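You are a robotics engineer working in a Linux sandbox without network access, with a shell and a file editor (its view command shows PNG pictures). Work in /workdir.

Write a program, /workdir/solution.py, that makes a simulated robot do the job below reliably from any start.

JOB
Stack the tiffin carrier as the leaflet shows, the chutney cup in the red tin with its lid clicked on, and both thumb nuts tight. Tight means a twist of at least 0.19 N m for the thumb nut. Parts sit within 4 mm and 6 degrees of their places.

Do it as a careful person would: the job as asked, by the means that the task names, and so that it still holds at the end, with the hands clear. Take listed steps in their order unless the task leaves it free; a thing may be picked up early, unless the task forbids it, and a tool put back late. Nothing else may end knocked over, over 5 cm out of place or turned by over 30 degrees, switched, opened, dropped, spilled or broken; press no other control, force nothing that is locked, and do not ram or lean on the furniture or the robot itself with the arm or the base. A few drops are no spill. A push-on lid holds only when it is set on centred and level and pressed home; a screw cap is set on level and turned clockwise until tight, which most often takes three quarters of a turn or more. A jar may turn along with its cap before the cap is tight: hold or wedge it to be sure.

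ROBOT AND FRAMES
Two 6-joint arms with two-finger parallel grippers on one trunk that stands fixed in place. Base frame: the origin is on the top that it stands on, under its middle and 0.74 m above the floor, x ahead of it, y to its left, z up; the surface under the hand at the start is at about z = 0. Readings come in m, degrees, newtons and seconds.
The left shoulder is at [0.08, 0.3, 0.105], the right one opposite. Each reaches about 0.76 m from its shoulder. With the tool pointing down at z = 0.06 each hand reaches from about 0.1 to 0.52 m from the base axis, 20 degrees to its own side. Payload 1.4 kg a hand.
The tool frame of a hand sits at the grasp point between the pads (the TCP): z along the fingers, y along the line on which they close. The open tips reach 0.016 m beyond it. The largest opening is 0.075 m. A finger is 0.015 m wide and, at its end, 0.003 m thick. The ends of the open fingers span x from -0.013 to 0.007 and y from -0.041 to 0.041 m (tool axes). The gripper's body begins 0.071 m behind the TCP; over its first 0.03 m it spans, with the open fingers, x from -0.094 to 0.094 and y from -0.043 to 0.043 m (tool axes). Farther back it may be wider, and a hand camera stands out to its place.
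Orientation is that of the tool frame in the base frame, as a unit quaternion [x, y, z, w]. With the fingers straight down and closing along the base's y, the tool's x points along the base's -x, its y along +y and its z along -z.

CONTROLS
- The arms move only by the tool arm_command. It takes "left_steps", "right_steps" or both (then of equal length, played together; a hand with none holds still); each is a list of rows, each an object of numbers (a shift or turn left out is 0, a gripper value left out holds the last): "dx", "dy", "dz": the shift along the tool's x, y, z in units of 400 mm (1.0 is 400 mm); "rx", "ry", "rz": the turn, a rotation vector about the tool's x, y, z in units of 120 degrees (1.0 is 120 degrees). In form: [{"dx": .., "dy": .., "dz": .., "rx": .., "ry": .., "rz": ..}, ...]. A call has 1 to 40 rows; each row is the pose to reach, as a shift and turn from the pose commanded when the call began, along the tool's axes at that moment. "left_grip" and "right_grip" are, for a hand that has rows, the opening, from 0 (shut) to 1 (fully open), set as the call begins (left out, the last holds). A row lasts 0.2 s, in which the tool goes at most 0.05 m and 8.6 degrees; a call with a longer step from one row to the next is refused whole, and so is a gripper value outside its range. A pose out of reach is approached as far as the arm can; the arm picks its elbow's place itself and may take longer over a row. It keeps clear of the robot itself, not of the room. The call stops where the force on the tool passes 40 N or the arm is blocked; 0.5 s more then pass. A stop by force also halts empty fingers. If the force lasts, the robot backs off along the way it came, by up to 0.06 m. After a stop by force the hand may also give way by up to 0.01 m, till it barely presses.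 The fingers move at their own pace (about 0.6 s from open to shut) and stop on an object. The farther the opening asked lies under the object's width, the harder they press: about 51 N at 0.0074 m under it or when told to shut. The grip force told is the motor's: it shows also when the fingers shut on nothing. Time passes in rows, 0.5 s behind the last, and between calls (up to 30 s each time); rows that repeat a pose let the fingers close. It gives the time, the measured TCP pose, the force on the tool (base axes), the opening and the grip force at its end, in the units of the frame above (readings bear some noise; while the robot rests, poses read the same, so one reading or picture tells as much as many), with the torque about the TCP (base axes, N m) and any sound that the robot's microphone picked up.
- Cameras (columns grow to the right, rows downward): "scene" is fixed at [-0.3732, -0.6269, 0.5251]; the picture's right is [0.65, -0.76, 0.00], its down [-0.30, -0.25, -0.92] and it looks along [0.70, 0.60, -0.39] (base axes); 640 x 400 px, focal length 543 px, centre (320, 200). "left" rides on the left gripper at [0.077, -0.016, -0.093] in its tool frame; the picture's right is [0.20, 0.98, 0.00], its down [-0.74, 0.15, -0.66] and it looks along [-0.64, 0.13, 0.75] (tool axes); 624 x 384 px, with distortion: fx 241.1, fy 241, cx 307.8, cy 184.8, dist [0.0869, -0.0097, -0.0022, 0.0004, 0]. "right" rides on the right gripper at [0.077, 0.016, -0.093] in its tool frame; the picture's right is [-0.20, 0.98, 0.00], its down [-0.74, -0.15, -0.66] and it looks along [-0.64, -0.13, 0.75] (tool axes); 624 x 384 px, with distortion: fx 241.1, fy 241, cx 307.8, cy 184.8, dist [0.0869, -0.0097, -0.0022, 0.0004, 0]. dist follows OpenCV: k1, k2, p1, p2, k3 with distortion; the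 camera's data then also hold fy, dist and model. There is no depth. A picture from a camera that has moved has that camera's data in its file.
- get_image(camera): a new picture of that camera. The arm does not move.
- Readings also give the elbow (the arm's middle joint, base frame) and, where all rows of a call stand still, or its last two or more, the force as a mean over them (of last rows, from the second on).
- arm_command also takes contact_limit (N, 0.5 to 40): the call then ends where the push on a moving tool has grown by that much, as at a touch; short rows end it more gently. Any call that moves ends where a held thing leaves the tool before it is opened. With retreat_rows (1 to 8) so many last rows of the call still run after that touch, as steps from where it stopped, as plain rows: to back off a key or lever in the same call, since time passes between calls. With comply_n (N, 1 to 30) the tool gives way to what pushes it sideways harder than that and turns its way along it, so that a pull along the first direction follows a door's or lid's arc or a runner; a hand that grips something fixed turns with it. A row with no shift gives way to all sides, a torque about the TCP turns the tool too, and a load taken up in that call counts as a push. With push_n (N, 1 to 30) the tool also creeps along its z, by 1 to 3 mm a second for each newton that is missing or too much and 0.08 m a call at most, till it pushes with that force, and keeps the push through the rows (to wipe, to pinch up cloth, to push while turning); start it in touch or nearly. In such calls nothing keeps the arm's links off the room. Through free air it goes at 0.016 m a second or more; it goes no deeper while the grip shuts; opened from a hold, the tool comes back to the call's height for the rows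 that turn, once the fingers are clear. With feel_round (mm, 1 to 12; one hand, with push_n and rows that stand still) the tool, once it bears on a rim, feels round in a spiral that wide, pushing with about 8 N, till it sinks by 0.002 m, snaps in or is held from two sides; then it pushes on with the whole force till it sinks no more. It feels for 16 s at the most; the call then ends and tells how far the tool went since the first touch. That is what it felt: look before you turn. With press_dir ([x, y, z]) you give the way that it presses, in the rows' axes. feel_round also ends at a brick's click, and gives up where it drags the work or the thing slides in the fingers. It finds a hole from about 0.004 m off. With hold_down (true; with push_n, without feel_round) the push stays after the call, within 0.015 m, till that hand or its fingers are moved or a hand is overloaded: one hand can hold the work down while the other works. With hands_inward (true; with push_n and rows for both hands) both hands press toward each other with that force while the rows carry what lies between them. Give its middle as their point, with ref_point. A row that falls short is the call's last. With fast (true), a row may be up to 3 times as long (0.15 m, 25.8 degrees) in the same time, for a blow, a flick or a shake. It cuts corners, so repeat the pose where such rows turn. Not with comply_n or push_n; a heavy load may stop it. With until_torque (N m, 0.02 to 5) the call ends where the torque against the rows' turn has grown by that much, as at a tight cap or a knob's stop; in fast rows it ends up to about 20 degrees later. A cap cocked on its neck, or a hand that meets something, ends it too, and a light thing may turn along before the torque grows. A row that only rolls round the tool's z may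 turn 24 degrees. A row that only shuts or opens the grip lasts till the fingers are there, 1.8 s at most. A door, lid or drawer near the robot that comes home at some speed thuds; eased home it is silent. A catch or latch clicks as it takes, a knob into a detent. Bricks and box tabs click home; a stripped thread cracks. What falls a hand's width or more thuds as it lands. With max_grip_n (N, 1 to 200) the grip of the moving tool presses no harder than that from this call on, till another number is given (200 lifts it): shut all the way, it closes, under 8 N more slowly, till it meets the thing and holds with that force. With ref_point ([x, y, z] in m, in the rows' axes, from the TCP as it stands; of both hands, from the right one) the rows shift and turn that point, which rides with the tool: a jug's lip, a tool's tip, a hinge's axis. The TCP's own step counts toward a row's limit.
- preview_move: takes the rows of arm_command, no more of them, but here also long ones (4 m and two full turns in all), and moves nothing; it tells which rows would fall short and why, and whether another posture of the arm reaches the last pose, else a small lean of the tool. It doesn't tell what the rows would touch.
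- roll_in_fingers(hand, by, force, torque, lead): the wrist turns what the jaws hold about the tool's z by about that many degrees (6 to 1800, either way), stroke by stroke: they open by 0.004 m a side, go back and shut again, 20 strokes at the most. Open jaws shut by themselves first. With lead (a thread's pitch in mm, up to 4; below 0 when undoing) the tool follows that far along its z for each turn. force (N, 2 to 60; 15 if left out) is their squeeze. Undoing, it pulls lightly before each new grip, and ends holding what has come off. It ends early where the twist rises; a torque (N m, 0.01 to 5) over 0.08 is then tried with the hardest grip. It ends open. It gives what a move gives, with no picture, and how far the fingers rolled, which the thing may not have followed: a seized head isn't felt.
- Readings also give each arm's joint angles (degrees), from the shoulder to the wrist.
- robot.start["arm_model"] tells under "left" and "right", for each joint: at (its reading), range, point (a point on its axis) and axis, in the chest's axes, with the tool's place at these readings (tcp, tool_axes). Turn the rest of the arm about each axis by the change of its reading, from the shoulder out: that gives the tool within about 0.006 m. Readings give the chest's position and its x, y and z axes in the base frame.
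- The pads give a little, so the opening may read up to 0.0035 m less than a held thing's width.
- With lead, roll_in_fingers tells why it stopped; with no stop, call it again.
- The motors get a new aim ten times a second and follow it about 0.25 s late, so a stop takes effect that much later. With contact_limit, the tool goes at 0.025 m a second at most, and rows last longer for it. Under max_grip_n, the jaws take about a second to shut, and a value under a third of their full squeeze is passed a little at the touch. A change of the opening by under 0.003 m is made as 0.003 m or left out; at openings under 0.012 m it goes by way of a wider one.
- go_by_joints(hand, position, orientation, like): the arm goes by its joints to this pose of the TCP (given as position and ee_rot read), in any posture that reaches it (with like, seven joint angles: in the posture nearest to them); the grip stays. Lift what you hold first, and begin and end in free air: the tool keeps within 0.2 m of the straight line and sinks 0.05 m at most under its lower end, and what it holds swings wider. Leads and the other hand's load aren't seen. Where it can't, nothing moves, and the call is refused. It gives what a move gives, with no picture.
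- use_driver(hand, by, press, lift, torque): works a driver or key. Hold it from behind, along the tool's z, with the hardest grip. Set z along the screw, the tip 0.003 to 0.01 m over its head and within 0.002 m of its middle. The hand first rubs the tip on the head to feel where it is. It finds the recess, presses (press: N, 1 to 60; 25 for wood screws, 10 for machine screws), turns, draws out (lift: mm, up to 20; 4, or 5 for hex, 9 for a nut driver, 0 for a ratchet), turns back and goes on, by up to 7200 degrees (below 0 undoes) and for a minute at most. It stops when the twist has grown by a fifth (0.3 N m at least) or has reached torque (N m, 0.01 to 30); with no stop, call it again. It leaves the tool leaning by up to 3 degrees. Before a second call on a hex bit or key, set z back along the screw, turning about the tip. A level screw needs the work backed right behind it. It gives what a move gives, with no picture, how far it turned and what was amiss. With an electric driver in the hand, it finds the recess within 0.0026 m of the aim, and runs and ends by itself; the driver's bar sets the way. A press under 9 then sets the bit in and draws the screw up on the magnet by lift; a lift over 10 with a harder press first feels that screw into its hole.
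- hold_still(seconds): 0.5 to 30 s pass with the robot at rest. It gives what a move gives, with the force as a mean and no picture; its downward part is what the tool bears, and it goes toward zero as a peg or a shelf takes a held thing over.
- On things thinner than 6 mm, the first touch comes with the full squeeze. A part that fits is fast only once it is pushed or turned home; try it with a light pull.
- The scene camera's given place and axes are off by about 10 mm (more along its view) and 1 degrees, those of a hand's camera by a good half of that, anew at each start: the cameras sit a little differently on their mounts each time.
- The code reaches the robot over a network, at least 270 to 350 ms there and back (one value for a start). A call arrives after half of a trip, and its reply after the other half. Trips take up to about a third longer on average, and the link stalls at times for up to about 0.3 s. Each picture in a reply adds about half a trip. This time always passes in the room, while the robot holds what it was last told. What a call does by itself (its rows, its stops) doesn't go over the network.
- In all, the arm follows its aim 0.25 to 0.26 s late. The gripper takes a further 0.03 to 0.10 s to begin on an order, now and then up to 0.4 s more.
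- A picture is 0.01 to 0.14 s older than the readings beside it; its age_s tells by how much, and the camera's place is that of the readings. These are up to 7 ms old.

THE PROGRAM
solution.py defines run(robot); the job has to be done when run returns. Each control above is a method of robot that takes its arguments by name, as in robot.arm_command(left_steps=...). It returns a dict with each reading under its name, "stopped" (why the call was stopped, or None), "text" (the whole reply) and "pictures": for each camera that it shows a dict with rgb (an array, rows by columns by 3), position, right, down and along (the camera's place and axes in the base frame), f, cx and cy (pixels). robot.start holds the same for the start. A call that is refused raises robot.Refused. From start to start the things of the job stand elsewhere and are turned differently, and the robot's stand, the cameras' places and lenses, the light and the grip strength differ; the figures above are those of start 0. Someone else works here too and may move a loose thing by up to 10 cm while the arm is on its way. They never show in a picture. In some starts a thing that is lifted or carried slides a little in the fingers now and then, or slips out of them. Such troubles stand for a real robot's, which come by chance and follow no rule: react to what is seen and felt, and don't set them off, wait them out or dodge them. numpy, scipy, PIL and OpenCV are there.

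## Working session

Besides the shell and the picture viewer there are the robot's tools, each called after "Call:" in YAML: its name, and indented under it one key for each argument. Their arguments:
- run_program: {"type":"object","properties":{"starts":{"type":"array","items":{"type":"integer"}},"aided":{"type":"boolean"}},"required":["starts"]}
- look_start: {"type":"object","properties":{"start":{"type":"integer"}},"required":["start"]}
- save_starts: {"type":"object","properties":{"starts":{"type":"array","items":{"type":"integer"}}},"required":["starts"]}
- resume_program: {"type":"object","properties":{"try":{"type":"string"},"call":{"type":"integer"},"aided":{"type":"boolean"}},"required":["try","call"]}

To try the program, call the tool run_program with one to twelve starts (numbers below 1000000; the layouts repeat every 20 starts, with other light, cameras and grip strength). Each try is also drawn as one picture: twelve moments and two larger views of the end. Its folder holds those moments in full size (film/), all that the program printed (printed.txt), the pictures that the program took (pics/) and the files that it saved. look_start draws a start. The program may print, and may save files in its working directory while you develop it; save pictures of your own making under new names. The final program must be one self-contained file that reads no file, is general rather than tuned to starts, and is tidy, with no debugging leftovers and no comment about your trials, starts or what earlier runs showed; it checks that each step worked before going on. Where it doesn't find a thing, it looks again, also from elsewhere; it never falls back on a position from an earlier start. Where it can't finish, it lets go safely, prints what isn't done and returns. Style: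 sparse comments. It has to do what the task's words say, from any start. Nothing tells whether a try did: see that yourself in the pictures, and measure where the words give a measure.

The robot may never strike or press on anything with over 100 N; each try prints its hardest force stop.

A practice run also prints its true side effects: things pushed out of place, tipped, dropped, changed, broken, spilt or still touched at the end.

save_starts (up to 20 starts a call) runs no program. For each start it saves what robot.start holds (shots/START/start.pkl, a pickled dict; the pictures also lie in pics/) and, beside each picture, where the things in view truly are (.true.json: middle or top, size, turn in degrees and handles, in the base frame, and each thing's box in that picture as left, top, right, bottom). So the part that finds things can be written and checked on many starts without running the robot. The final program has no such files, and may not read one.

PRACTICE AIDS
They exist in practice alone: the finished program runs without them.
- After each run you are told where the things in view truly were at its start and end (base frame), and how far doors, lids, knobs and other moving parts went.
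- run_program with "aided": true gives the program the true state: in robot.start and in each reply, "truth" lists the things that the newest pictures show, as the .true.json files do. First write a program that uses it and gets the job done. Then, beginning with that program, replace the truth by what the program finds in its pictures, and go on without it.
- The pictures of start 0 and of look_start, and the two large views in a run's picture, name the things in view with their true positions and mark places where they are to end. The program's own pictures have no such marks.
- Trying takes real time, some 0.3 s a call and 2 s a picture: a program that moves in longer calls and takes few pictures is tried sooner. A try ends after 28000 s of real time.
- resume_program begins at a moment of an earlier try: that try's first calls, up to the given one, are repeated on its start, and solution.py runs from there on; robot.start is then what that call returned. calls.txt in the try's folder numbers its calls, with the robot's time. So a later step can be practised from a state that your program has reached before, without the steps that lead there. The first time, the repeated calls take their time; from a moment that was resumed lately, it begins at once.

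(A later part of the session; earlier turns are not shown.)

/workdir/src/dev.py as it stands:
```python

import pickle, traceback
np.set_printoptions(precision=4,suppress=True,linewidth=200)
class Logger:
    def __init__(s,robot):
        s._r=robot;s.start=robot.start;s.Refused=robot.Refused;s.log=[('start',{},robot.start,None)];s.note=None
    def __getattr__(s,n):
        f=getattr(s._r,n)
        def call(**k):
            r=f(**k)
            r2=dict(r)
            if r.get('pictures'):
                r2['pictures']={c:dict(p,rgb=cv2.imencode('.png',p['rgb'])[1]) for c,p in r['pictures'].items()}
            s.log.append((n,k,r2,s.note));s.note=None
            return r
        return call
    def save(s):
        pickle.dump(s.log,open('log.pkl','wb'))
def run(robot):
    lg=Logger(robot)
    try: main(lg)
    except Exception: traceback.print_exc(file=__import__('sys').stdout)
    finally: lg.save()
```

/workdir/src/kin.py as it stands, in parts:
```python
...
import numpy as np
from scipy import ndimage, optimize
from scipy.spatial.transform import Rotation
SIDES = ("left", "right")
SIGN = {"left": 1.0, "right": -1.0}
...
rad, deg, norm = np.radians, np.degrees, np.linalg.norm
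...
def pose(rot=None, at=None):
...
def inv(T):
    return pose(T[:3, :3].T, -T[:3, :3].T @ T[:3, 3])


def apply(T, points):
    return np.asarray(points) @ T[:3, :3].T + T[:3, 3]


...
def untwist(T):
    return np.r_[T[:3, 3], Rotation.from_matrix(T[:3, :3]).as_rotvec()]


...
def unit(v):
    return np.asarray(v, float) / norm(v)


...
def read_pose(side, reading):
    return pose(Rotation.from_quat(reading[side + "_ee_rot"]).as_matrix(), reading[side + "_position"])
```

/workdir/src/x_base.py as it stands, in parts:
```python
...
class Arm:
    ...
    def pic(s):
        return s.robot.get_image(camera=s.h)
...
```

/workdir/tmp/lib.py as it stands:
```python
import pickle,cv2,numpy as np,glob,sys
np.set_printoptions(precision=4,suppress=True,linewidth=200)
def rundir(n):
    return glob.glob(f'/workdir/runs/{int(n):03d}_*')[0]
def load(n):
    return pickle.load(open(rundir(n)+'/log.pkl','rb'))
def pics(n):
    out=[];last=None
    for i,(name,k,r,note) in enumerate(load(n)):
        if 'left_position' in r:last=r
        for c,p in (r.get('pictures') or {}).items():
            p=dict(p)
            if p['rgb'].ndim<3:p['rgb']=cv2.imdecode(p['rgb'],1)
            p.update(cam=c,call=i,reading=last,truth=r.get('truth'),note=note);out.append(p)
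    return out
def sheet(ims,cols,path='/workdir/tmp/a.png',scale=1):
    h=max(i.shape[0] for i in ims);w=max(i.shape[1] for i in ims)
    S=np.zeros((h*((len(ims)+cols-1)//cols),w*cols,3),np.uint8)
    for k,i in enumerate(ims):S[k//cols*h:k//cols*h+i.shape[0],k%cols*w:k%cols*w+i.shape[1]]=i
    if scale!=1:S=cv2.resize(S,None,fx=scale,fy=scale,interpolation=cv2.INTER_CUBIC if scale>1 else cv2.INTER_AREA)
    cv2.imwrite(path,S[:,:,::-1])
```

Call:
run_program:
  starts: [0,1,3,4,5,7,9,12,15,16,17,19]
  aided: true

```text
start 0: the program ran to its end; ended at 31 s after 22 calls; force stops 0; side effects: none; picture: runs/005_start0/film.png
truly, at the start (base frame, m): tiffin frame middle [0.378, 0.021, 0.106], turned 180.0 degrees; green tiffin tin middle [0.446, -0.367, 0.028], turned -85.0 degrees; blue tiffin tin middle [0.285, 0.329, 0.028], turned -75.0 degrees; yellow tiffin tin middle [0.297, -0.162, 0.028], turned -76.0 degrees; red tiffin tin middle [0.442, 0.32, 0.028], turned -84.0 degrees; chutney cup middle [0.465, 0.185, 0.016], turned -90.0 degrees; tiffin lid middle [0.442, -0.189, 0.017], turned -93.0 degrees; tiffin handle middle [0.322, -0.357, 0.025], turned -61.0 degrees; chutney cup lid middle [0.385, 0.185, 0.009], turned -90.0 degrees; thumb nut middle [0.324, 0.152, 0.011], turned 136.0 degrees; thumb nut middle [0.263, 0.185, 0.011], turned -90.0 degrees; small tiffin tray middle [0.37, 0.275, 0.006], turned -90.0 degrees; large tiffin tray middle [0.372, -0.278, 0.006], turned -89.0 degrees; tiffin leaflet middle [0.638, 0.314, 0.133], turned -90.0 degrees
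truly, at the end (base frame, m): tiffin frame middle [0.378, 0.021, 0.106], turned 180.0 degrees; green tiffin tin middle [0.446, -0.367, 0.028], turned -85.0 degrees; blue tiffin tin middle [0.285, 0.329, 0.028], turned -75.0 degrees; yellow tiffin tin middle [0.297, -0.162, 0.028], turned -76.0 degrees; red tiffin tin middle [0.442, 0.32, 0.028], turned -84.0 degrees; chutney cup middle [0.465, 0.185, 0.016], turned -90.0 degrees; tiffin lid middle [0.442, -0.189, 0.017], turned -93.0 degrees; tiffin handle middle [0.322, -0.357, 0.025], turned -61.0 degrees; chutney cup lid middle [0.385, 0.185, 0.009], turned -90.0 degrees; thumb nut middle [0.324, 0.152, 0.011], turned 136.0 degrees; thumb nut middle [0.263, 0.185, 0.011], turned -90.0 degrees; small tiffin tray middle [0.37, 0.275, 0.006], turned -90.0 degrees; large tiffin tray middle [0.372, -0.278, 0.006], turned -89.0 degrees; tiffin leaflet middle [0.638, 0.314, 0.133], turned -90.0 degrees

start 1: the program ran to its end; ended at 33 s after 22 calls; force stops 0; side effects: none; picture: runs/005_start1/film.png
truly, at the start (base frame, m): tiffin frame middle [0.428, -0.07, 0.106], turned 178.0 degrees; green tiffin tin middle [0.433, -0.465, 0.028], turned -89.0 degrees; blue tiffin tin middle [0.298, 0.22, 0.028], turned -95.0 degrees; yellow tiffin tin middle [0.298, -0.28, 0.028], turned -96.0 degrees; red tiffin tin middle [0.442, 0.22, 0.028], turned -84.0 degrees; chutney cup middle [0.465, 0.085, 0.016], turned -90.0 degrees; tiffin lid middle [0.442, -0.287, 0.017], turned -97.0 degrees; tiffin handle middle [0.29, -0.458, 0.025], turned -85.0 degrees; chutney cup lid middle [0.385, 0.085, 0.009], turned -90.0 degrees; thumb nut middle [0.32, 0.085, 0.011], turned -90.0 degrees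; thumb nut middle [0.277, 0.073, 0.011], turned -172.0 degrees; large tiffin tray middle [0.366, -0.371, 0.006], turned -93.0 degrees; small tiffin tray middle [0.37, 0.175, 0.006], turned -90.0 degrees; tiffin leaflet middle [0.638, 0.248, 0.133], turned -91.0 degrees; roti cloth middle [0.206, 0.631, 0.013], its own corners [[0.13, 0.636, 0.001], [0.206, 0.678, 0.001], [0.332, 0.682, 0.001], [0.219, 0.58, 0.001]], 30% lying open
truly, at the end (base frame, m): tiffin frame middle [0.428, -0.07, 0.106], turned 178.0 degrees; green tiffin tin middle [0.433, -0.465, 0.028], turned -89.0 degrees; blue tiffin tin middle [0.298, 0.22, 0.028], turned -95.0 degrees; yellow tiffin tin middle [0.298, -0.28, 0.028], turned -96.0 degrees; red tiffin tin middle [0.442, 0.22, 0.028], turned -84.0 degrees; chutney cup middle [0.465, 0.085, 0.016], turned -90.0 degrees; tiffin lid middle [0.442, -0.287, 0.017], turned -97.0 degrees; tiffin handle middle [0.29, -0.458, 0.025], turned -85.0 degrees; chutney cup lid middle [0.385, 0.085, 0.009], turned -90.0 degrees; thumb nut middle [0.32, 0.085, 0.011], turned -90.0 degrees; thumb nut middle [0.277, 0.073, 0.011], turned -172.0 degrees; small tiffin tray middle [0.37, 0.175, 0.006], turned -90.0 degrees; large tiffin tray middle [0.366, -0.371, 0.006], turned -93.0 degrees; tiffin leaflet middle [0.638, 0.248, 0.133], turned -91.0 degrees

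start 3: the program ran to its end; ended at 31 s after 22 calls; force stops 0; side effects: none; picture: runs/005_start3/film.png
truly, at the start (base frame, m): tiffin frame middle [0.356, -0.091, 0.106], turned -85.0 degrees; green tiffin tin middle [0.445, -0.482, 0.028], turned -84.0 degrees; blue tiffin tin middle [0.296, 0.21, 0.028], turned -98.0 degrees; yellow tiffin tin middle [0.296, -0.308, 0.028], turned -91.0 degrees; red tiffin tin middle [0.439, 0.203, 0.028], turned -87.0 degrees; chutney cup middle [0.455, 0.067, 0.016], turned -93.0 degrees; tiffin lid middle [0.434, -0.275, 0.017], turned 81.0 degrees; tiffin handle middle [0.301, -0.486, 0.025], turned -80.0 degrees; chutney cup lid middle [0.375, 0.071, 0.009], turned -93.0 degrees; thumb nut middle [0.31, 0.074, 0.011], turned -93.0 degrees; thumb nut middle [0.253, 0.077, 0.011], turned -93.0 degrees; large tiffin tray middle [0.37, -0.394, 0.006], turned -88.0 degrees; small tiffin tray middle [0.365, 0.162, 0.006], turned -93.0 degrees; tiffin leaflet middle [0.64, 0.22, 0.133], turned -90.0 degrees; roti cloth middle [0.206, 0.631, 0.013], its own corners [[0.13, 0.636, 0.001], [0.206, 0.678, 0.001], [0.332, 0.682, 0.001], [0.219, 0.58, 0.001]], 30% lying open
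truly, at the end (base frame, m): tiffin frame middle [0.356, -0.091, 0.106], turned -85.0 degrees; green tiffin tin middle [0.445, -0.482, 0.028], turned -84.0 degrees; blue tiffin tin middle [0.296, 0.21, 0.028], turned -98.0 degrees; yellow tiffin tin middle [0.296, -0.308, 0.028], turned -91.0 degrees; red tiffin tin middle [0.439, 0.203, 0.028], turned -87.0 degrees; chutney cup middle [0.455, 0.067, 0.016], turned -93.0 degrees; tiffin lid middle [0.434, -0.275, 0.017], turned 81.0 degrees; tiffin handle middle [0.301, -0.486, 0.025], turned -80.0 degrees; chutney cup lid middle [0.375, 0.071, 0.009], turned -93.0 degrees; thumb nut middle [0.31, 0.074, 0.011], turned -93.0 degrees; thumb nut middle [0.253, 0.077, 0.011], turned -93.0 degrees; small tiffin tray middle [0.365, 0.162, 0.006], turned -93.0 degrees; large tiffin tray middle [0.37, -0.394, 0.006], turned -88.0 degrees; tiffin leaflet middle [0.64, 0.22, 0.133], turned -90.0 degrees

start 4: the program ran to its end; ended at 29 s after 22 calls; force stops 0; side effects: none; picture: runs/005_start4/film.png
truly, at the start (base frame, m): tiffin frame middle [0.266, -0.07, 0.106], turned 79.0 degrees; green tiffin tin middle [0.342, -0.47, 0.028], turned -86.0 degrees; blue tiffin tin middle [0.198, 0.22, 0.028], turned -95.0 degrees; yellow tiffin tin middle [0.198, -0.292, 0.028], turned -93.0 degrees; red tiffin tin middle [0.342, 0.22, 0.028], turned -84.0 degrees; chutney cup middle [0.365, 0.085, 0.016], turned -90.0 degrees; tiffin lid middle [0.342, -0.292, 0.017], turned -94.0 degrees; tiffin handle middle [0.198, -0.47, 0.025], turned -82.0 degrees; chutney cup lid middle [0.294, 0.076, 0.009], turned 77.0 degrees; thumb nut middle [0.217, 0.113, 0.011], turned 170.0 degrees; thumb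 nut middle [0.142, 0.064, 0.011], turned -123.0 degrees; tiffin leaflet middle [0.54, 0.238, 0.133], turned -92.0 degrees; large tiffin tray middle [0.27, -0.38, 0.006], turned -90.0 degrees; small tiffin tray middle [0.27, 0.175, 0.006], turned -90.0 degrees
truly, at the end (base frame, m): tiffin frame middle [0.266, -0.07, 0.106], turned 79.0 degrees; green tiffin tin middle [0.342, -0.47, 0.028], turned -86.0 degrees; blue tiffin tin middle [0.198, 0.22, 0.028], turned -95.0 degrees; yellow tiffin tin middle [0.198, -0.292, 0.028], turned -93.0 degrees; red tiffin tin middle [0.342, 0.22, 0.028], turned -84.0 degrees; chutney cup middle [0.365, 0.085, 0.016], turned -90.0 degrees; tiffin lid middle [0.342, -0.292, 0.017], turned -94.0 degrees; tiffin handle middle [0.198, -0.47, 0.025], turned -82.0 degrees; chutney cup lid middle [0.294, 0.076, 0.009], turned 77.0 degrees; thumb nut middle [0.217, 0.113, 0.011], turned 170.0 degrees; thumb nut middle [0.142, 0.064, 0.011], turned -123.0 degrees; tiffin leaflet middle [0.54, 0.238, 0.133], turned -92.0 degrees; small tiffin tray middle [0.27, 0.175, 0.006], turned -90.0 degrees; large tiffin tray middle [0.27, -0.38, 0.006], turned -90.0 degrees

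start 5: the program ran to its end; ended at 31 s after 22 calls; force stops 0; side effects: none; picture: runs/005_start5/film.png
truly, at the start (base frame, m): tiffin frame middle [0.286, -0.025, 0.106], turned -11.0 degrees; green tiffin tin middle [0.395, -0.395, 0.028], turned -84.0 degrees; blue tiffin tin middle [0.226, 0.269, 0.029], turned 157.0 degrees; yellow tiffin tin middle [0.246, -0.221, 0.028], turned -91.0 degrees; red tiffin tin middle [0.392, 0.27, 0.028], turned -84.0 degrees; chutney cup middle [0.445, 0.116, 0.016], turned -10.0 degrees; tiffin lid middle [0.39, -0.217, 0.017], turned -92.0 degrees; tiffin handle middle [0.251, -0.399, 0.025], turned -80.0 degrees; chutney cup lid middle [0.343, 0.142, 0.009], turned -73.0 degrees; thumb nut middle [0.27, 0.135, 0.011], turned -90.0 degrees; thumb nut middle [0.213, 0.135, 0.011], turned -90.0 degrees; large tiffin tray middle [0.32, -0.307, 0.006], turned -88.0 degrees; small tiffin tray middle [0.32, 0.225, 0.006], turned -90.0 degrees; tiffin leaflet middle [0.586, 0.263, 0.133], turned -89.0 degrees
truly, at the end (base frame, m): tiffin frame middle [0.286, -0.025, 0.106], turned -11.0 degrees; green tiffin tin middle [0.395, -0.395, 0.028], turned -84.0 degrees; blue tiffin tin middle [0.226, 0.269, 0.029], turned 157.0 degrees; yellow tiffin tin middle [0.246, -0.221, 0.028], turned -91.0 degrees; red tiffin tin middle [0.392, 0.27, 0.028], turned -84.0 degrees; chutney cup middle [0.445, 0.116, 0.016], turned -10.0 degrees; tiffin lid middle [0.39, -0.217, 0.017], turned -92.0 degrees; tiffin handle middle [0.251, -0.399, 0.025], turned -80.0 degrees; chutney cup lid middle [0.343, 0.142, 0.009], turned -73.0 degrees; thumb nut middle [0.27, 0.135, 0.011], turned -90.0 degrees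; thumb nut middle [0.213, 0.135, 0.011], turned -90.0 degrees; small tiffin tray middle [0.32, 0.225, 0.006], turned -90.0 degrees; large tiffin tray middle [0.32, -0.307, 0.006], turned -88.0 degrees; tiffin leaflet middle [0.586, 0.263, 0.133], turned -89.0 degrees

start 7: the program ran to its end; ended at 31 s after 22 calls; force stops 0; side effects: none; picture: runs/005_start7/film.png
truly, at the start (base frame, m): tiffin frame middle [0.325, -0.129, 0.106], turned 149.0 degrees; green tiffin tin middle [0.392, -0.52, 0.028], turned -86.0 degrees; blue tiffin tin middle [0.248, 0.17, 0.028], turned -95.0 degrees; yellow tiffin tin middle [0.241, -0.383, 0.028], turned 78.0 degrees; red tiffin tin middle [0.392, 0.17, 0.028], turned -84.0 degrees; chutney cup middle [0.442, 0.03, 0.016], turned -26.0 degrees; tiffin lid middle [0.415, -0.351, 0.017], turned 179.0 degrees; tiffin handle middle [0.238, -0.548, 0.025], turned 137.0 degrees; chutney cup lid middle [0.335, 0.035, 0.009], turned -90.0 degrees; thumb nut middle [0.253, 0.002, 0.011], turned 100.0 degrees; thumb nut middle [0.187, 0.02, 0.011], turned -168.0 degrees; large tiffin tray middle [0.32, -0.43, 0.006], turned -90.0 degrees; small tiffin tray middle [0.32, 0.125, 0.006], turned -90.0 degrees; tiffin leaflet middle [0.594, 0.117, 0.133], turned -91.0 degrees; roti cloth middle [0.156, 0.581, 0.013], its own corners [[0.08, 0.586, 0.001], [0.156, 0.628, 0.001], [0.282, 0.632, 0.001], [0.169, 0.53, 0.001]], 30% lying open
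truly, at the end (base frame, m): tiffin frame middle [0.325, -0.129, 0.106], turned 149.0 degrees; green tiffin tin middle [0.392, -0.52, 0.028], turned -86.0 degrees; blue tiffin tin middle [0.248, 0.17, 0.028], turned -95.0 degrees; yellow tiffin tin middle [0.241, -0.383, 0.028], turned 78.0 degrees; red tiffin tin middle [0.392, 0.17, 0.028], turned -84.0 degrees; chutney cup middle [0.442, 0.03, 0.016], turned -26.0 degrees; tiffin lid middle [0.415, -0.351, 0.017], turned 179.0 degrees; tiffin handle middle [0.238, -0.548, 0.025], turned 137.0 degrees; chutney cup lid middle [0.335, 0.035, 0.009], turned -90.0 degrees; thumb nut middle [0.253, 0.002, 0.011], turned 100.0 degrees; thumb nut middle [0.187, 0.02, 0.011], turned -168.0 degrees; small tiffin tray middle [0.32, 0.125, 0.006], turned -90.0 degrees; large tiffin tray middle [0.32, -0.43, 0.006], turned -90.0 degrees; tiffin leaflet middle [0.594, 0.117, 0.133], turned -91.0 degrees

start 9: the program ran to its end; ended at 30 s after 22 calls; force stops 0; side effects: none; picture: runs/005_start9/film.png
truly, at the start (base frame, m): tiffin frame middle [0.288, 0.025, 0.106], turned -5.0 degrees; green tiffin tin middle [0.4, -0.352, 0.028], turned -78.0 degrees; blue tiffin tin middle [0.248, 0.32, 0.028], turned -95.0 degrees; yellow tiffin tin middle [0.233, -0.196, 0.028], turned -85.0 degrees; red tiffin tin middle [0.392, 0.32, 0.028], turned -84.0 degrees; chutney cup middle [0.415, 0.185, 0.016], turned -90.0 degrees; tiffin lid middle [0.376, -0.176, 0.017], turned -86.0 degrees; tiffin handle middle [0.257, -0.372, 0.025], turned -74.0 degrees; chutney cup lid middle [0.332, 0.171, 0.009], turned 127.0 degrees; small tiffin tray middle [0.32, 0.275, 0.006], turned -90.0 degrees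; large tiffin tray middle [0.316, -0.273, 0.006], turned -82.0 degrees; tiffin leaflet middle [0.598, 0.361, 0.133], turned -90.0 degrees
truly, at the end (base frame, m): tiffin frame middle [0.288, 0.025, 0.106], turned -5.0 degrees; green tiffin tin middle [0.4, -0.352, 0.028], turned -78.0 degrees; blue tiffin tin middle [0.248, 0.32, 0.028], turned -95.0 degrees; yellow tiffin tin middle [0.233, -0.196, 0.028], turned -85.0 degrees; red tiffin tin middle [0.392, 0.32, 0.028], turned -84.0 degrees; chutney cup middle [0.415, 0.185, 0.016], turned -90.0 degrees; tiffin lid middle [0.376, -0.176, 0.017], turned -86.0 degrees; tiffin handle middle [0.257, -0.372, 0.025], turned -74.0 degrees; chutney cup lid middle [0.332, 0.171, 0.009], turned 127.0 degrees; thumb nut middle [0.27, 0.185, 0.011], turned -90.0 degrees; small tiffin tray middle [0.32, 0.275, 0.006], turned -90.0 degrees; large tiffin tray middle [0.316, -0.273, 0.006], turned -82.0 degrees; tiffin leaflet middle [0.598, 0.361, 0.133], turned -90.0 degrees

start 12: the program ran to its end; ended at 32 s after 22 calls; force stops 0; side effects: none; picture: runs/005_start12/film.png
truly, at the start (base frame, m): tiffin frame middle [0.322, -0.092, 0.106], turned -31.0 degrees; green tiffin tin middle [0.442, -0.47, 0.028], turned -86.0 degrees; blue tiffin tin middle [0.298, 0.22, 0.028], turned -95.0 degrees; yellow tiffin tin middle [0.298, -0.292, 0.028], turned -93.0 degrees; red tiffin tin middle [0.442, 0.22, 0.028], turned -84.0 degrees; chutney cup middle [0.45, 0.076, 0.016], turned -162.0 degrees; tiffin lid middle [0.442, -0.292, 0.017], turned -94.0 degrees; tiffin handle middle [0.144, -0.37, 0.021], turned -96.0 degrees; chutney cup lid middle [0.385, 0.085, 0.009], turned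 -90.0 degrees; thumb nut middle [0.32, 0.085, 0.011], turned -90.0 degrees; thumb nut middle [0.278, 0.061, 0.011], turned 82.0 degrees; large tiffin tray middle [0.37, -0.38, 0.006], turned -90.0 degrees; small tiffin tray middle [0.37, 0.175, 0.006], turned -90.0 degrees; tiffin leaflet middle [0.642, 0.195, 0.133], turned -88.0 degrees; roti cloth middle [0.206, 0.631, 0.013], its own corners [[0.13, 0.636, 0.001], [0.206, 0.678, 0.001], [0.332, 0.682, 0.001], [0.219, 0.58, 0.001]], 30% lying open
truly, at the end (base frame, m): tiffin frame middle [0.322, -0.092, 0.106], turned -31.0 degrees; green tiffin tin middle [0.442, -0.47, 0.028], turned -86.0 degrees; blue tiffin tin middle [0.298, 0.22, 0.028], turned -95.0 degrees; yellow tiffin tin middle [0.298, -0.292, 0.028], turned -93.0 degrees; red tiffin tin middle [0.442, 0.22, 0.028], turned -84.0 degrees; chutney cup middle [0.45, 0.076, 0.016], turned -162.0 degrees; tiffin lid middle [0.442, -0.292, 0.017], turned -94.0 degrees; tiffin handle middle [0.144, -0.37, 0.021], turned -96.0 degrees; chutney cup lid middle [0.385, 0.085, 0.009], turned -90.0 degrees; thumb nut middle [0.32, 0.085, 0.011], turned -90.0 degrees; thumb nut middle [0.278, 0.061, 0.011], turned 82.0 degrees; small tiffin tray middle [0.37, 0.175, 0.006], turned -90.0 degrees; large tiffin tray middle [0.37, -0.38, 0.006], turned -90.0 degrees; tiffin leaflet middle [0.642, 0.195, 0.133], turned -88.0 degrees

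start 15: the program ran to its end; ended at 31 s after 22 calls; force stops 0; side effects: none; picture: runs/005_start15/film.png
truly, at the start (base frame, m): tiffin frame middle [0.362, -0.077, 0.106], turned -81.0 degrees; green tiffin tin middle [0.444, -0.499, 0.028], turned -88.0 degrees; blue tiffin tin middle [0.279, 0.213, 0.028], turned 87.0 degrees; yellow tiffin tin middle [0.288, -0.307, 0.028], turned 61.0 degrees; red tiffin tin middle [0.441, 0.215, 0.028], turned -85.0 degrees; chutney cup middle [0.462, 0.062, 0.016], turned -34.0 degrees; tiffin lid middle [0.476, -0.295, 0.018], turned 43.0 degrees; tiffin handle middle [0.3, -0.493, 0.025], turned -84.0 degrees; chutney cup lid middle [0.382, 0.081, 0.009], turned -91.0 degrees; small tiffin tray middle [0.369, 0.171, 0.006], turned -91.0 degrees; large tiffin tray middle [0.375, -0.406, 0.006], turned -92.0 degrees; tiffin leaflet middle [0.643, 0.228, 0.133], turned -92.0 degrees; roti cloth middle [0.206, 0.631, 0.013], its own corners [[0.13, 0.636, 0.001], [0.206, 0.678, 0.001], [0.332, 0.682, 0.001], [0.219, 0.58, 0.001]], 30% lying open
truly, at the end (base frame, m): tiffin frame middle [0.362, -0.077, 0.106], turned -81.0 degrees; green tiffin tin middle [0.444, -0.499, 0.028], turned -88.0 degrees; blue tiffin tin middle [0.279, 0.213, 0.028], turned 87.0 degrees; yellow tiffin tin middle [0.288, -0.307, 0.028], turned 61.0 degrees; red tiffin tin middle [0.441, 0.215, 0.028], turned -85.0 degrees; chutney cup middle [0.462, 0.062, 0.016], turned -34.0 degrees; tiffin lid middle [0.476, -0.295, 0.018], turned 43.0 degrees; tiffin handle middle [0.3, -0.493, 0.025], turned -84.0 degrees; chutney cup lid middle [0.382, 0.081, 0.009], turned -91.0 degrees; thumb nut middle [0.316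, 0.103, 0.011], turned -5.0 degrees; thumb nut middle [0.26, 0.083, 0.011], turned -91.0 degrees; small tiffin tray middle [0.369, 0.171, 0.006], turned -91.0 degrees; large tiffin tray middle [0.375, -0.406, 0.006], turned -92.0 degrees; tiffin leaflet middle [0.643, 0.228, 0.133], turned -92.0 degrees

start 16: the program ran to its end; ended at 30 s after 22 calls; force stops 0; side effects: none; picture: runs/005_start16/film.png
truly, at the start (base frame, m): tiffin frame middle [0.405, -0.179, 0.106], turned -147.0 degrees; green tiffin tin middle [0.442, -0.57, 0.028], turned -86.0 degrees; blue tiffin tin middle [0.275, 0.161, 0.029], turned -49.0 degrees; yellow tiffin tin middle [0.298, -0.392, 0.028], turned -93.0 degrees; red tiffin tin middle [0.442, 0.12, 0.028], turned -84.0 degrees; chutney cup middle [0.488, -0.038, 0.016], turned -74.0 degrees; tiffin lid middle [0.442, -0.392, 0.017], turned -94.0 degrees; tiffin handle middle [0.298, -0.57, 0.025], turned -82.0 degrees; chutney cup lid middle [0.385, -0.015, 0.009], turned -90.0 degrees; thumb nut middle [0.32, -0.015, 0.011], turned -90.0 degrees; thumb nut middle [0.248, -0.032, 0.011], turned 57.0 degrees; large tiffin tray middle [0.37, -0.48, 0.006], turned -90.0 degrees; small tiffin tray middle [0.37, 0.075, 0.006], turned -90.0 degrees; tiffin leaflet middle [0.649, 0.131, 0.133], turned -90.0 degrees; roti cloth middle [0.206, 0.531, 0.013], its own corners [[0.13, 0.536, 0.001], [0.206, 0.578, 0.001], [0.332, 0.582, 0.001], [0.219, 0.48, 0.001]], 30% lying open
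truly, at the end (base frame, m): tiffin frame middle [0.405, -0.179, 0.106], turned -147.0 degrees; green tiffin tin middle [0.442, -0.57, 0.028], turned -86.0 degrees; blue tiffin tin middle [0.275, 0.161, 0.029], turned -49.0 degrees; yellow tiffin tin middle [0.298, -0.392, 0.028], turned -93.0 degrees; red tiffin tin middle [0.442, 0.12, 0.028], turned -84.0 degrees; chutney cup middle [0.488, -0.038, 0.016], turned -74.0 degrees; tiffin lid middle [0.442, -0.392, 0.017], turned -94.0 degrees; tiffin handle middle [0.298, -0.57, 0.025], turned -82.0 degrees; chutney cup lid middle [0.385, -0.015, 0.009], turned -90.0 degrees; thumb nut middle [0.32, -0.015, 0.011], turned -90.0 degrees; thumb nut middle [0.248, -0.032, 0.011], turned 57.0 degrees; small tiffin tray middle [0.37, 0.075, 0.006], turned -90.0 degrees; large tiffin tray middle [0.37, -0.48, 0.006], turned -90.0 degrees; tiffin leaflet middle [0.649, 0.131, 0.133], turned -90.0 degrees

start 17: the program ran to its end; ended at 31 s after 22 calls; force stops 0; side effects: none; picture: runs/005_start17/film.png
truly, at the start (base frame, m): tiffin frame middle [0.244, -0.191, 0.106], turned 176.0 degrees; green tiffin tin middle [0.392, -0.57, 0.028], turned -86.0 degrees; blue tiffin tin middle [0.248, 0.12, 0.028], turned -95.0 degrees; yellow tiffin tin middle [0.248, -0.392, 0.028], turned -93.0 degrees; red tiffin tin middle [0.392, 0.12, 0.028], turned -84.0 degrees; chutney cup middle [0.415, -0.015, 0.016], turned -90.0 degrees; tiffin lid middle [0.392, -0.392, 0.017], turned -94.0 degrees; tiffin handle middle [0.275, -0.573, 0.025], turned -84.0 degrees; chutney cup lid middle [0.335, -0.015, 0.009], turned -90.0 degrees; thumb nut middle [0.262, 0.002, 0.011], turned 30.0 degrees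; thumb nut middle [0.211, -0.048, 0.011], turned 42.0 degrees; large tiffin tray middle [0.32, -0.48, 0.006], turned -90.0 degrees; small tiffin tray middle [0.32, 0.075, 0.006], turned -90.0 degrees; tiffin leaflet middle [0.589, 0.05, 0.133], turned -91.0 degrees; roti cloth middle [0.156, 0.531, 0.013], its own corners [[0.08, 0.536, 0.001], [0.156, 0.578, 0.001], [0.282, 0.582, 0.001], [0.169, 0.48, 0.001]], 30% lying open
truly, at the end (base frame, m): tiffin frame middle [0.244, -0.191, 0.106], turned 176.0 degrees; green tiffin tin middle [0.392, -0.57, 0.028], turned -86.0 degrees; blue tiffin tin middle [0.248, 0.12, 0.028], turned -95.0 degrees; yellow tiffin tin middle [0.248, -0.392, 0.028], turned -93.0 degrees; red tiffin tin middle [0.392, 0.12, 0.028], turned -84.0 degrees; chutney cup middle [0.415, -0.015, 0.016], turned -90.0 degrees; tiffin lid middle [0.392, -0.392, 0.017], turned -94.0 degrees; tiffin handle middle [0.275, -0.573, 0.025], turned -84.0 degrees; chutney cup lid middle [0.335, -0.015, 0.009], turned -90.0 degrees; thumb nut middle [0.262, 0.002, 0.011], turned 30.0 degrees; thumb nut middle [0.211, -0.048, 0.011], turned 42.0 degrees; small tiffin tray middle [0.32, 0.075, 0.006], turned -90.0 degrees; large tiffin tray middle [0.32, -0.48, 0.006], turned -90.0 degrees; tiffin leaflet middle [0.589, 0.05, 0.133], turned -91.0 degrees

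start 19: the program ran to its end; ended at 31 s after 22 calls; force stops 0; side effects: none; picture: runs/005_start19/film.png
truly, at the start (base frame, m): tiffin frame middle [0.288, -0.115, 0.106], turned 175.0 degrees; green tiffin tin middle [0.459, -0.505, 0.028], turned -78.0 degrees; blue tiffin tin middle [0.298, 0.17, 0.028], turned -95.0 degrees; yellow tiffin tin middle [0.268, -0.327, 0.029], turned -118.0 degrees; red tiffin tin middle [0.442, 0.17, 0.028], turned -84.0 degrees; chutney cup middle [0.465, 0.035, 0.016], turned -90.0 degrees; tiffin lid middle [0.435, -0.329, 0.017], turned -86.0 degrees; tiffin handle middle [0.306, -0.527, 0.025], turned -83.0 degrees; chutney cup lid middle [0.385, 0.035, 0.009], turned -90.0 degrees; thumb nut middle [0.322, 0.015, 0.011], turned -118.0 degrees; thumb nut middle [0.253, 0.015, 0.011], turned 90.0 degrees; large tiffin tray middle [0.376, -0.426, 0.006], turned -82.0 degrees; small tiffin tray middle [0.37, 0.125, 0.006], turned -90.0 degrees; tiffin leaflet middle [0.645, 0.173, 0.133], turned -91.0 degrees; roti cloth middle [0.206, 0.581, 0.013], its own corners [[0.13, 0.586, 0.001], [0.206, 0.628, 0.001], [0.332, 0.632, 0.001], [0.219, 0.53, 0.001]], 30% lying open
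truly, at the end (base frame, m): tiffin frame middle [0.288, -0.115, 0.106], turned 175.0 degrees; green tiffin tin middle [0.459, -0.505, 0.028], turned -78.0 degrees; blue tiffin tin middle [0.298, 0.17, 0.028], turned -95.0 degrees; yellow tiffin tin middle [0.268, -0.327, 0.029], turned -118.0 degrees; red tiffin tin middle [0.442, 0.17, 0.028], turned -84.0 degrees; chutney cup middle [0.465, 0.035, 0.016], turned -90.0 degrees; tiffin lid middle [0.435, -0.329, 0.017], turned -86.0 degrees; tiffin handle middle [0.306, -0.527, 0.025], turned -83.0 degrees; chutney cup lid middle [0.385, 0.035, 0.009], turned -90.0 degrees; thumb nut middle [0.322, 0.015, 0.011], turned -118.0 degrees; thumb nut middle [0.253, 0.015, 0.011], turned 90.0 degrees; small tiffin tray middle [0.37, 0.125, 0.006], turned -90.0 degrees; large tiffin tray middle [0.376, -0.426, 0.006], turned -82.0 degrees; tiffin leaflet middle [0.645, 0.173, 0.133], turned -91.0 degrees
```

```bash
cd /workdir
cat > src/shapes.py <<'E'

# ---------------------------------------------------------------- shapes

class Shape:
    """Solids in a thing's own frame, and points on the edges that they can show."""

    def __init__(self):
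        self.tubes, self.hulls, self.flanks = [], [], []
        self.points, self.tangents, self.weights = np.zeros((0, 3)), np.zeros((0, 3)), np.zeros(0)

    def add(self, points, tangents, weight):
        self.points = np.r_[self.points, points]
        self.tangents = np.r_[self.tangents, tangents]
        self.weights = np.r_[self.weights, np.full(len(points), weight)]

    def ring(self, radius, z, at=np.eye(4), weight=1.0):
        n = int(np.clip(radius * 2400, 16, 96))
        a = (np.arange(n) + 0.5) * 2 * np.pi / n
        c, s = np.cos(a), np.sin(a)
        self.add(apply(at, np.c_[radius * c, radius * s, np.full(n, z)]),
                 np.c_[-s, c, 0 * a] @ at[:3, :3].T * (2 * np.pi * radius / n), weight)

    def line(self, a, b, weight=1.0, step=0.003):
        a, b = np.array(a, float), np.array(b, float)
        n = max(2, int(norm(b - a) / step))
        self.add(a + np.outer((np.arange(n) + 0.5) / n, b - a), np.tile((b - a) / n, (n, 1)), weight)

    def tube(self, outer, inner, low, high, at=np.eye(4), flank=1.0, samples=None):
        self.tubes.append((inv(at), outer, inner, low, high))
        if flank:
            n = samples or max(2, int((high - low) / 0.004))
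            self.flanks.append((at, outer, low + (np.arange(n) + 0.5) * (high - low) / n, (high - low) / n, flank))

    def hull(self, corners):
        self.hulls.append(spatial.ConvexHull(corners).equations)

    def block(self, low, high):
        self.hull([(x, y, z) for x in (low[0], high[0]) for y in (low[1], high[1]) for z in (low[2], high[2])])

    def outline(self, eye):
        """Edge points, their tangents and weights as seen from eye, hidden ones included."""
        points, tangents, weights = [self.points], [self.tangents], [self.weights]
        for at, radius, heights, step, weight in self.flanks:
            e = apply(inv(at), eye)
            distance = np.hypot(e[0], e[1])
            if distance < 1.05 * radius:
                continue
            for a in np.arctan2(e[1], e[0]) + np.arccos(radius / distance) * np.array([-1, 1]):
                foot = apply(at, (radius * np.cos(a), radius * np.sin(a), 0))
                points.append(foot + np.outer(heights, at[:3, 2]))
                tangents.append(np.tile(at[:3, 2] * step, (len(heights), 1)))
                weights.append(np.full(len(heights), weight))
        return np.concatenate(points), np.concatenate(tangents), np.concatenate(weights)

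    def hides(self, points, eye, grow=-0.0003):
        """Which of the points the solids hide from eye."""
        hidden = np.zeros(len(points), bool)
        with np.errstate(divide="ignore", invalid="ignore"):
            for back, outer, inner, low, high in self.tubes:
                p = apply(back, points)
                d = apply(back, eye) - p
                ta, tb = (low - grow - p[:, 2]) / d[:, 2], (high + grow - p[:, 2]) / d[:, 2]
                t0, t1 = np.maximum(np.minimum(ta, tb), 0), np.minimum(np.maximum(ta, tb), 1)
                a, b, c = (d[:, :2] ** 2).sum(1), (p[:, :2] * d[:, :2]).sum(1), (p[:, :2] ** 2).sum(1)
                near, first, last = (a * t * t + 2 * b * t + c for t in (np.clip(-b / a, t0, t1), t0, t1))
                hidden |= ((t0 < t1) & (near < (outer + grow) ** 2)
                           & (np.maximum(first, last) > (inner - grow) ** 2 * (inner > 0)))
            for planes in self.hulls:
                over = points @ planes[:, :3].T + planes[:, 3] - grow
                rate = (eye - points) @ planes[:, :3].T
                t = -over / rate
                hidden |= (np.where(rate < 0, t, 0).max(1).clip(0) < np.where(rate >= 0, t, 1).min(1).clip(None, 1))
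        return hidden

E
cat > src/picture.py <<'E'

# ---------------------------------------------------------------- pictures

def nominal_mount(side):
    s = SIGN[side]
    along = unit([-0.643, 0.133 * s, 0.754])
    right = unit(np.cross(along, [-0.738, 0.153 * s, -0.657]) * -1)
    return pose(np.c_[right, np.cross(along, right), along], (0.0773, -0.016 * s, -0.0932))


class Picture:
    def __init__(self, side, data):
        self.side, self.rgb = side, np.asarray(data["rgb"])
        self.height, self.width = self.rgb.shape[:2]
        self.focal = np.array([data["f"], data.get("fy", data["f"])])
        self.centre = np.array([data["cx"], data["cy"]])
        self.dist = np.array(data.get("dist", np.zeros(5)), float)
        self.colour = cv2.GaussianBlur(self.rgb.astype(np.float32), (0, 0), 0.7)
        tone = 60 * np.log1p(self.colour / 40)
        self.slope = [cv2.Scharr(tone, cv2.CV_32F, dx, 1 - dx, scale=1 / 32) for dx in (1, 0)]
        self.grain = max(0.35, float(np.median(np.sqrt((self.slope[0] ** 2).sum(2)))))

    def project(self, points):
        z = np.maximum(points[..., 2], 1e-3)
        x, y = np.clip(points[..., 0] / z, -2.2, 2.2), np.clip(points[..., 1] / z, -2.2, 2.2)
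        k1, k2, p1, p2, k3 = self.dist
        r = x * x + y * y
        radial = 1 + r * (k1 + r * (k2 + r * k3))
        u = x * radial + 2 * p1 * x * y + p2 * (r + 2 * x * x)
        v = y * radial + p1 * (r + 2 * y * y) + 2 * p2 * x * y
        return np.stack([u, v], -1) * self.focal + self.centre

    def rays(self, pixels):
        K = np.array([[self.focal[0], 0, self.centre[0]], [0, self.focal[1], self.centre[1]], [0, 0, 1]])
        flat = cv2.undistortPoints(np.array(pixels, float).reshape(-1, 1, 2), K, self.dist)[:, 0]
        return np.c_[flat, np.ones(len(flat))]

    def shows(self, points, border=3):
        uv = self.project(points)
        return ((points[..., 2] > 0.015) & (uv > border).all(-1)
                & (uv[..., 0] < self.width - 1 - border) & (uv[..., 1] < self.height - 1 - border))

    @staticmethod
    def sample(image, pixels):
        pixels = pixels.astype(np.float32)
        return cv2.remap(image, pixels[..., 0], pixels[..., 1], cv2.INTER_LINEAR, borderMode=cv2.BORDER_CONSTANT)

    def edge_strength(self, pixels, normals):
        """How strong an edge across the given normals lies at the pixels (points by samples)."""
        gx, gy = (self.sample(g, pixels) for g in self.slope)
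        nx, ny = (normals[:, None, i:i + 1].astype(np.float32) for i in (0, 1))
        across, along = gx * nx + gy * ny, gy * nx - gx * ny
        return np.sqrt(np.maximum((across * across - 1.5 * along * along).sum(2), 0))

    def belief(self, strength):
        return strength ** 2 / (strength ** 2 + (4 * self.grain) ** 2)

    def edge_offsets(self, pixels, normals, spread):
        """For each point, the way along its normal to the likeliest edge, and the trust in that edge."""
        reach = int(np.ceil(2.5 * spread)) + 2
        steps = np.arange(-reach, reach + 0.1, 0.5 if spread < 2 else 1.0)
        s = self.edge_strength(pixels[:, None] + steps[:, None] * normals[:, None], normals)
        s = ndimage.gaussian_filter1d(s, 0.8 if spread < 2 else 0.4, axis=1)
        a, b, c = s[:, :-2], s[:, 1:-1], s[:, 2:]
        peak = (b > a) & (b >= c)
        at = steps[1:-1] + np.where(peak, 0.5 * (a - c) / np.minimum(a - 2 * b + c, -1e-6), 0) * (steps[1] - steps[0])
        vote = peak * self.belief(b) * (b / (s.max(1, keepdims=True) + 1e-6)) ** 0.5 * np.exp(-0.5 * (at / spread) ** 2)
        best = vote.argmax(1)
        rows = np.arange(len(best))
        return at[rows, best], vote[rows, best]

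E
sed -i 's/from scipy import ndimage, optimize/from scipy import ndimage, optimize, spatial/' src/kin.py
cat >> tmp/lib.py <<'E'
def use(*names):
    for n in names: exec(compile(open(f'/workdir/src/{n}.py').read(),f'/workdir/src/{n}.py','exec'),globals())
def rundir(n,s=None):
    return sorted(glob.glob(f'/workdir/runs/{int(n):03d}_start'+('*' if s is None else str(s))))[0]
def starts(n):
    return sorted(int(d.split('start')[-1]) for d in glob.glob(f'/workdir/runs/{int(n):03d}_start*'))
def load(n,s=None):
    return pickle.load(open(rundir(n,s)+'/log.pkl','rb'))
def pics(n,s=None):
    out=[];last=None
    for i,(name,k,r,note) in enumerate(load(n,s)):
        if 'left_position' in r:last=r
        for c,p in (r.get('pictures') or {}).items():
            p=dict(p)
            if p['rgb'].ndim<3:p['rgb']=cv2.imdecode(p['rgb'],1)
            p.update(cam=c,call=i,reading=last,truth=r.get('truth'),note=note);out.append(p)
    return out
def stated(p):
    return pose(Rotation.from_matrix(np.c_[p['right'],p['down'],p['along']]).as_matrix(),p['position'])
def dots(im,uv,col,s=1,r=0):
    for u in np.asarray(uv).reshape(-1,2):
        c=((u+.5)*s-.5)
        if np.abs(c).max()<1e4: cv2.circle(im,tuple((c*16).astype(int).tolist()),int(r*16)+6,col,-1,cv2.LINE_AA,4)
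def big(rgb,s=2,gamma=.7):
    return cv2.resize((255*(rgb/255.)**gamma).astype(np.uint8),None,fx=s,fy=s,interpolation=cv2.INTER_CUBIC)
E
python3 - <<'E'
exec(open('tmp/lib.py').read());use('kin','shapes','picture')
print(nominal_mount('left'))
for h in SIDES:
    print(np.mean([untwist(inv(nominal_mount(h))@inv(read_pose(h,p['reading']))@stated(p)) for s in starts(5) for p in pics(5,s) if p['cam']==h],0))
P=pics(5,0)[3:]
sheet([p['rgb'] for p in P],4,scale=.75)
E
```

```text
[[ 0.2028 -0.7384 -0.6431  0.0773]
 [ 0.9792  0.1531  0.133  -0.016 ]
 [ 0.0002 -0.6567  0.7541 -0.0932]
 [ 0.      0.      0.      1.    ]]
[-0.     -0.0002  0.0002  0.0007  0.0001  0.0005]
[-0.      0.0002 -0.0006  0.0003 -0.0004 -0.0001]
```

View /workdir/tmp/a.png

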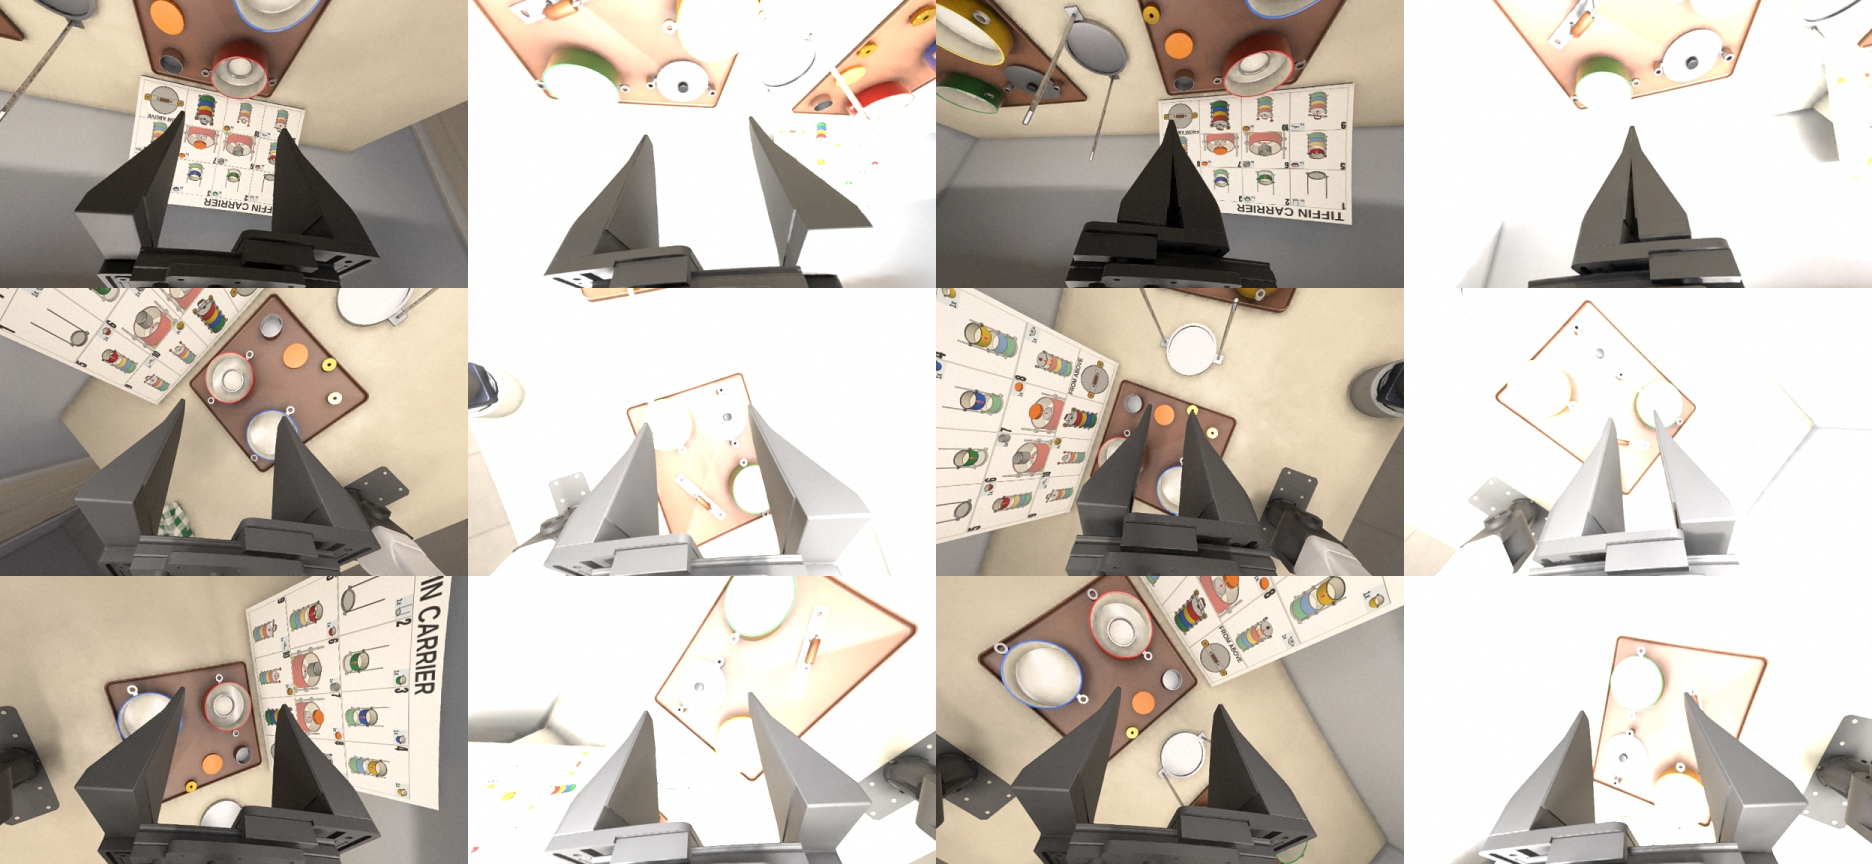

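```bash
cd /workdir; cat > tmp/fing0.py <<'E'
exec(open('tmp/lib.py').read());use('kin','shapes','picture')
P=pics(4)[3:];pic=Picture('left',P[20]);M=nominal_mount('left')
def ray(uv): return M[:3,:3]@pic.rays([uv])[0]
def tri(a,b,sg):
    o1=M[:3,3]-[0,sg*.0375,0];o2=M[:3,3];d1,d2=ray(a),ray(b)
    t=np.linalg.lstsq(np.c_[d1,-d2],o2-o1,rcond=None)[0];p=o1+t[0]*d1;q=o2+t[1]*d2
    return (p+q)/2*1000,norm(p-q)*1000
for n,a,b,sg in [('Atip',(241.5,154.5),(313.5,167.5),-1),('Akink',(216.5,187.5),(302.5,201.5),-1),('Acorner',(97.5,281),(245,285),-1),('Abase',(81,307.5),(238.5,316),-1),('Abin',(166.5,311.5),(308.5,319),-1),
 ('Btip',(383,178.5),(316,167.5),1),('Bkink',(405,214),(329,204),1),('Bcorner',(482.5,299),(379,284),1),('Bbase',(526.5,374),(399,360),1),('Brack',(327.5,331),(192.5,321),1)]: print(n,*tri(a,b,sg))
def on(uv,ax,v,sg):
    o=M[:3,3]-[0,sg*.0375,0];d=ray(uv);return (o+d*(v-o[ax])/d[ax])*1000
for y in (0,-.003):print('Ain',on((244,172.5),1,y,-1),on((204,357.5),1,y,-1),'Bin',on((373,194),1,-y,1),on((365,332),1,-y,1))
print(on((129,367.5),1,-.025,-1))
E
python3 tmp/fing0.py
```

```text
Atip [2.3971 2.6201 9.676 ] 0.414541232459718
Akink [  1.2591  -2.6657 -15.6231] 0.647686437911308
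Acorner [  4.0508 -19.9999 -58.3445] 1.4527117685817914
Abase [  2.4489 -20.1031 -65.2083] 0.342029497383026
Abin [  3.8412  -0.608  -65.5482] 0.3510541728574075
Btip [2.7462 3.8516 9.2046] 0.010403694621315292
Bkink [  0.5972   9.9964 -14.0567] 0.62617992614989
Bcorner [  3.2832  24.0556 -52.4751] 0.4179561174295875
Bbase [  2.6552  24.8682 -72.6249] 0.17582236330466
Brack [  0.6437 -31.7713 -66.6902] 0.2805479437962453
Ain [-29.8353   0.      34.7678] [-83.7042   0.     -53.4583] Bin [-4.7899  0.      3.8538] [-45.9726   0.     -49.7525]
Ain [-44.7844  -3.      52.6237] [-106.17     -3.      -47.9129] Bin [-9.3931  3.      9.296 ] [-52.885    3.     -47.3162]
[-62.0823 -25.     -62.4491]
```

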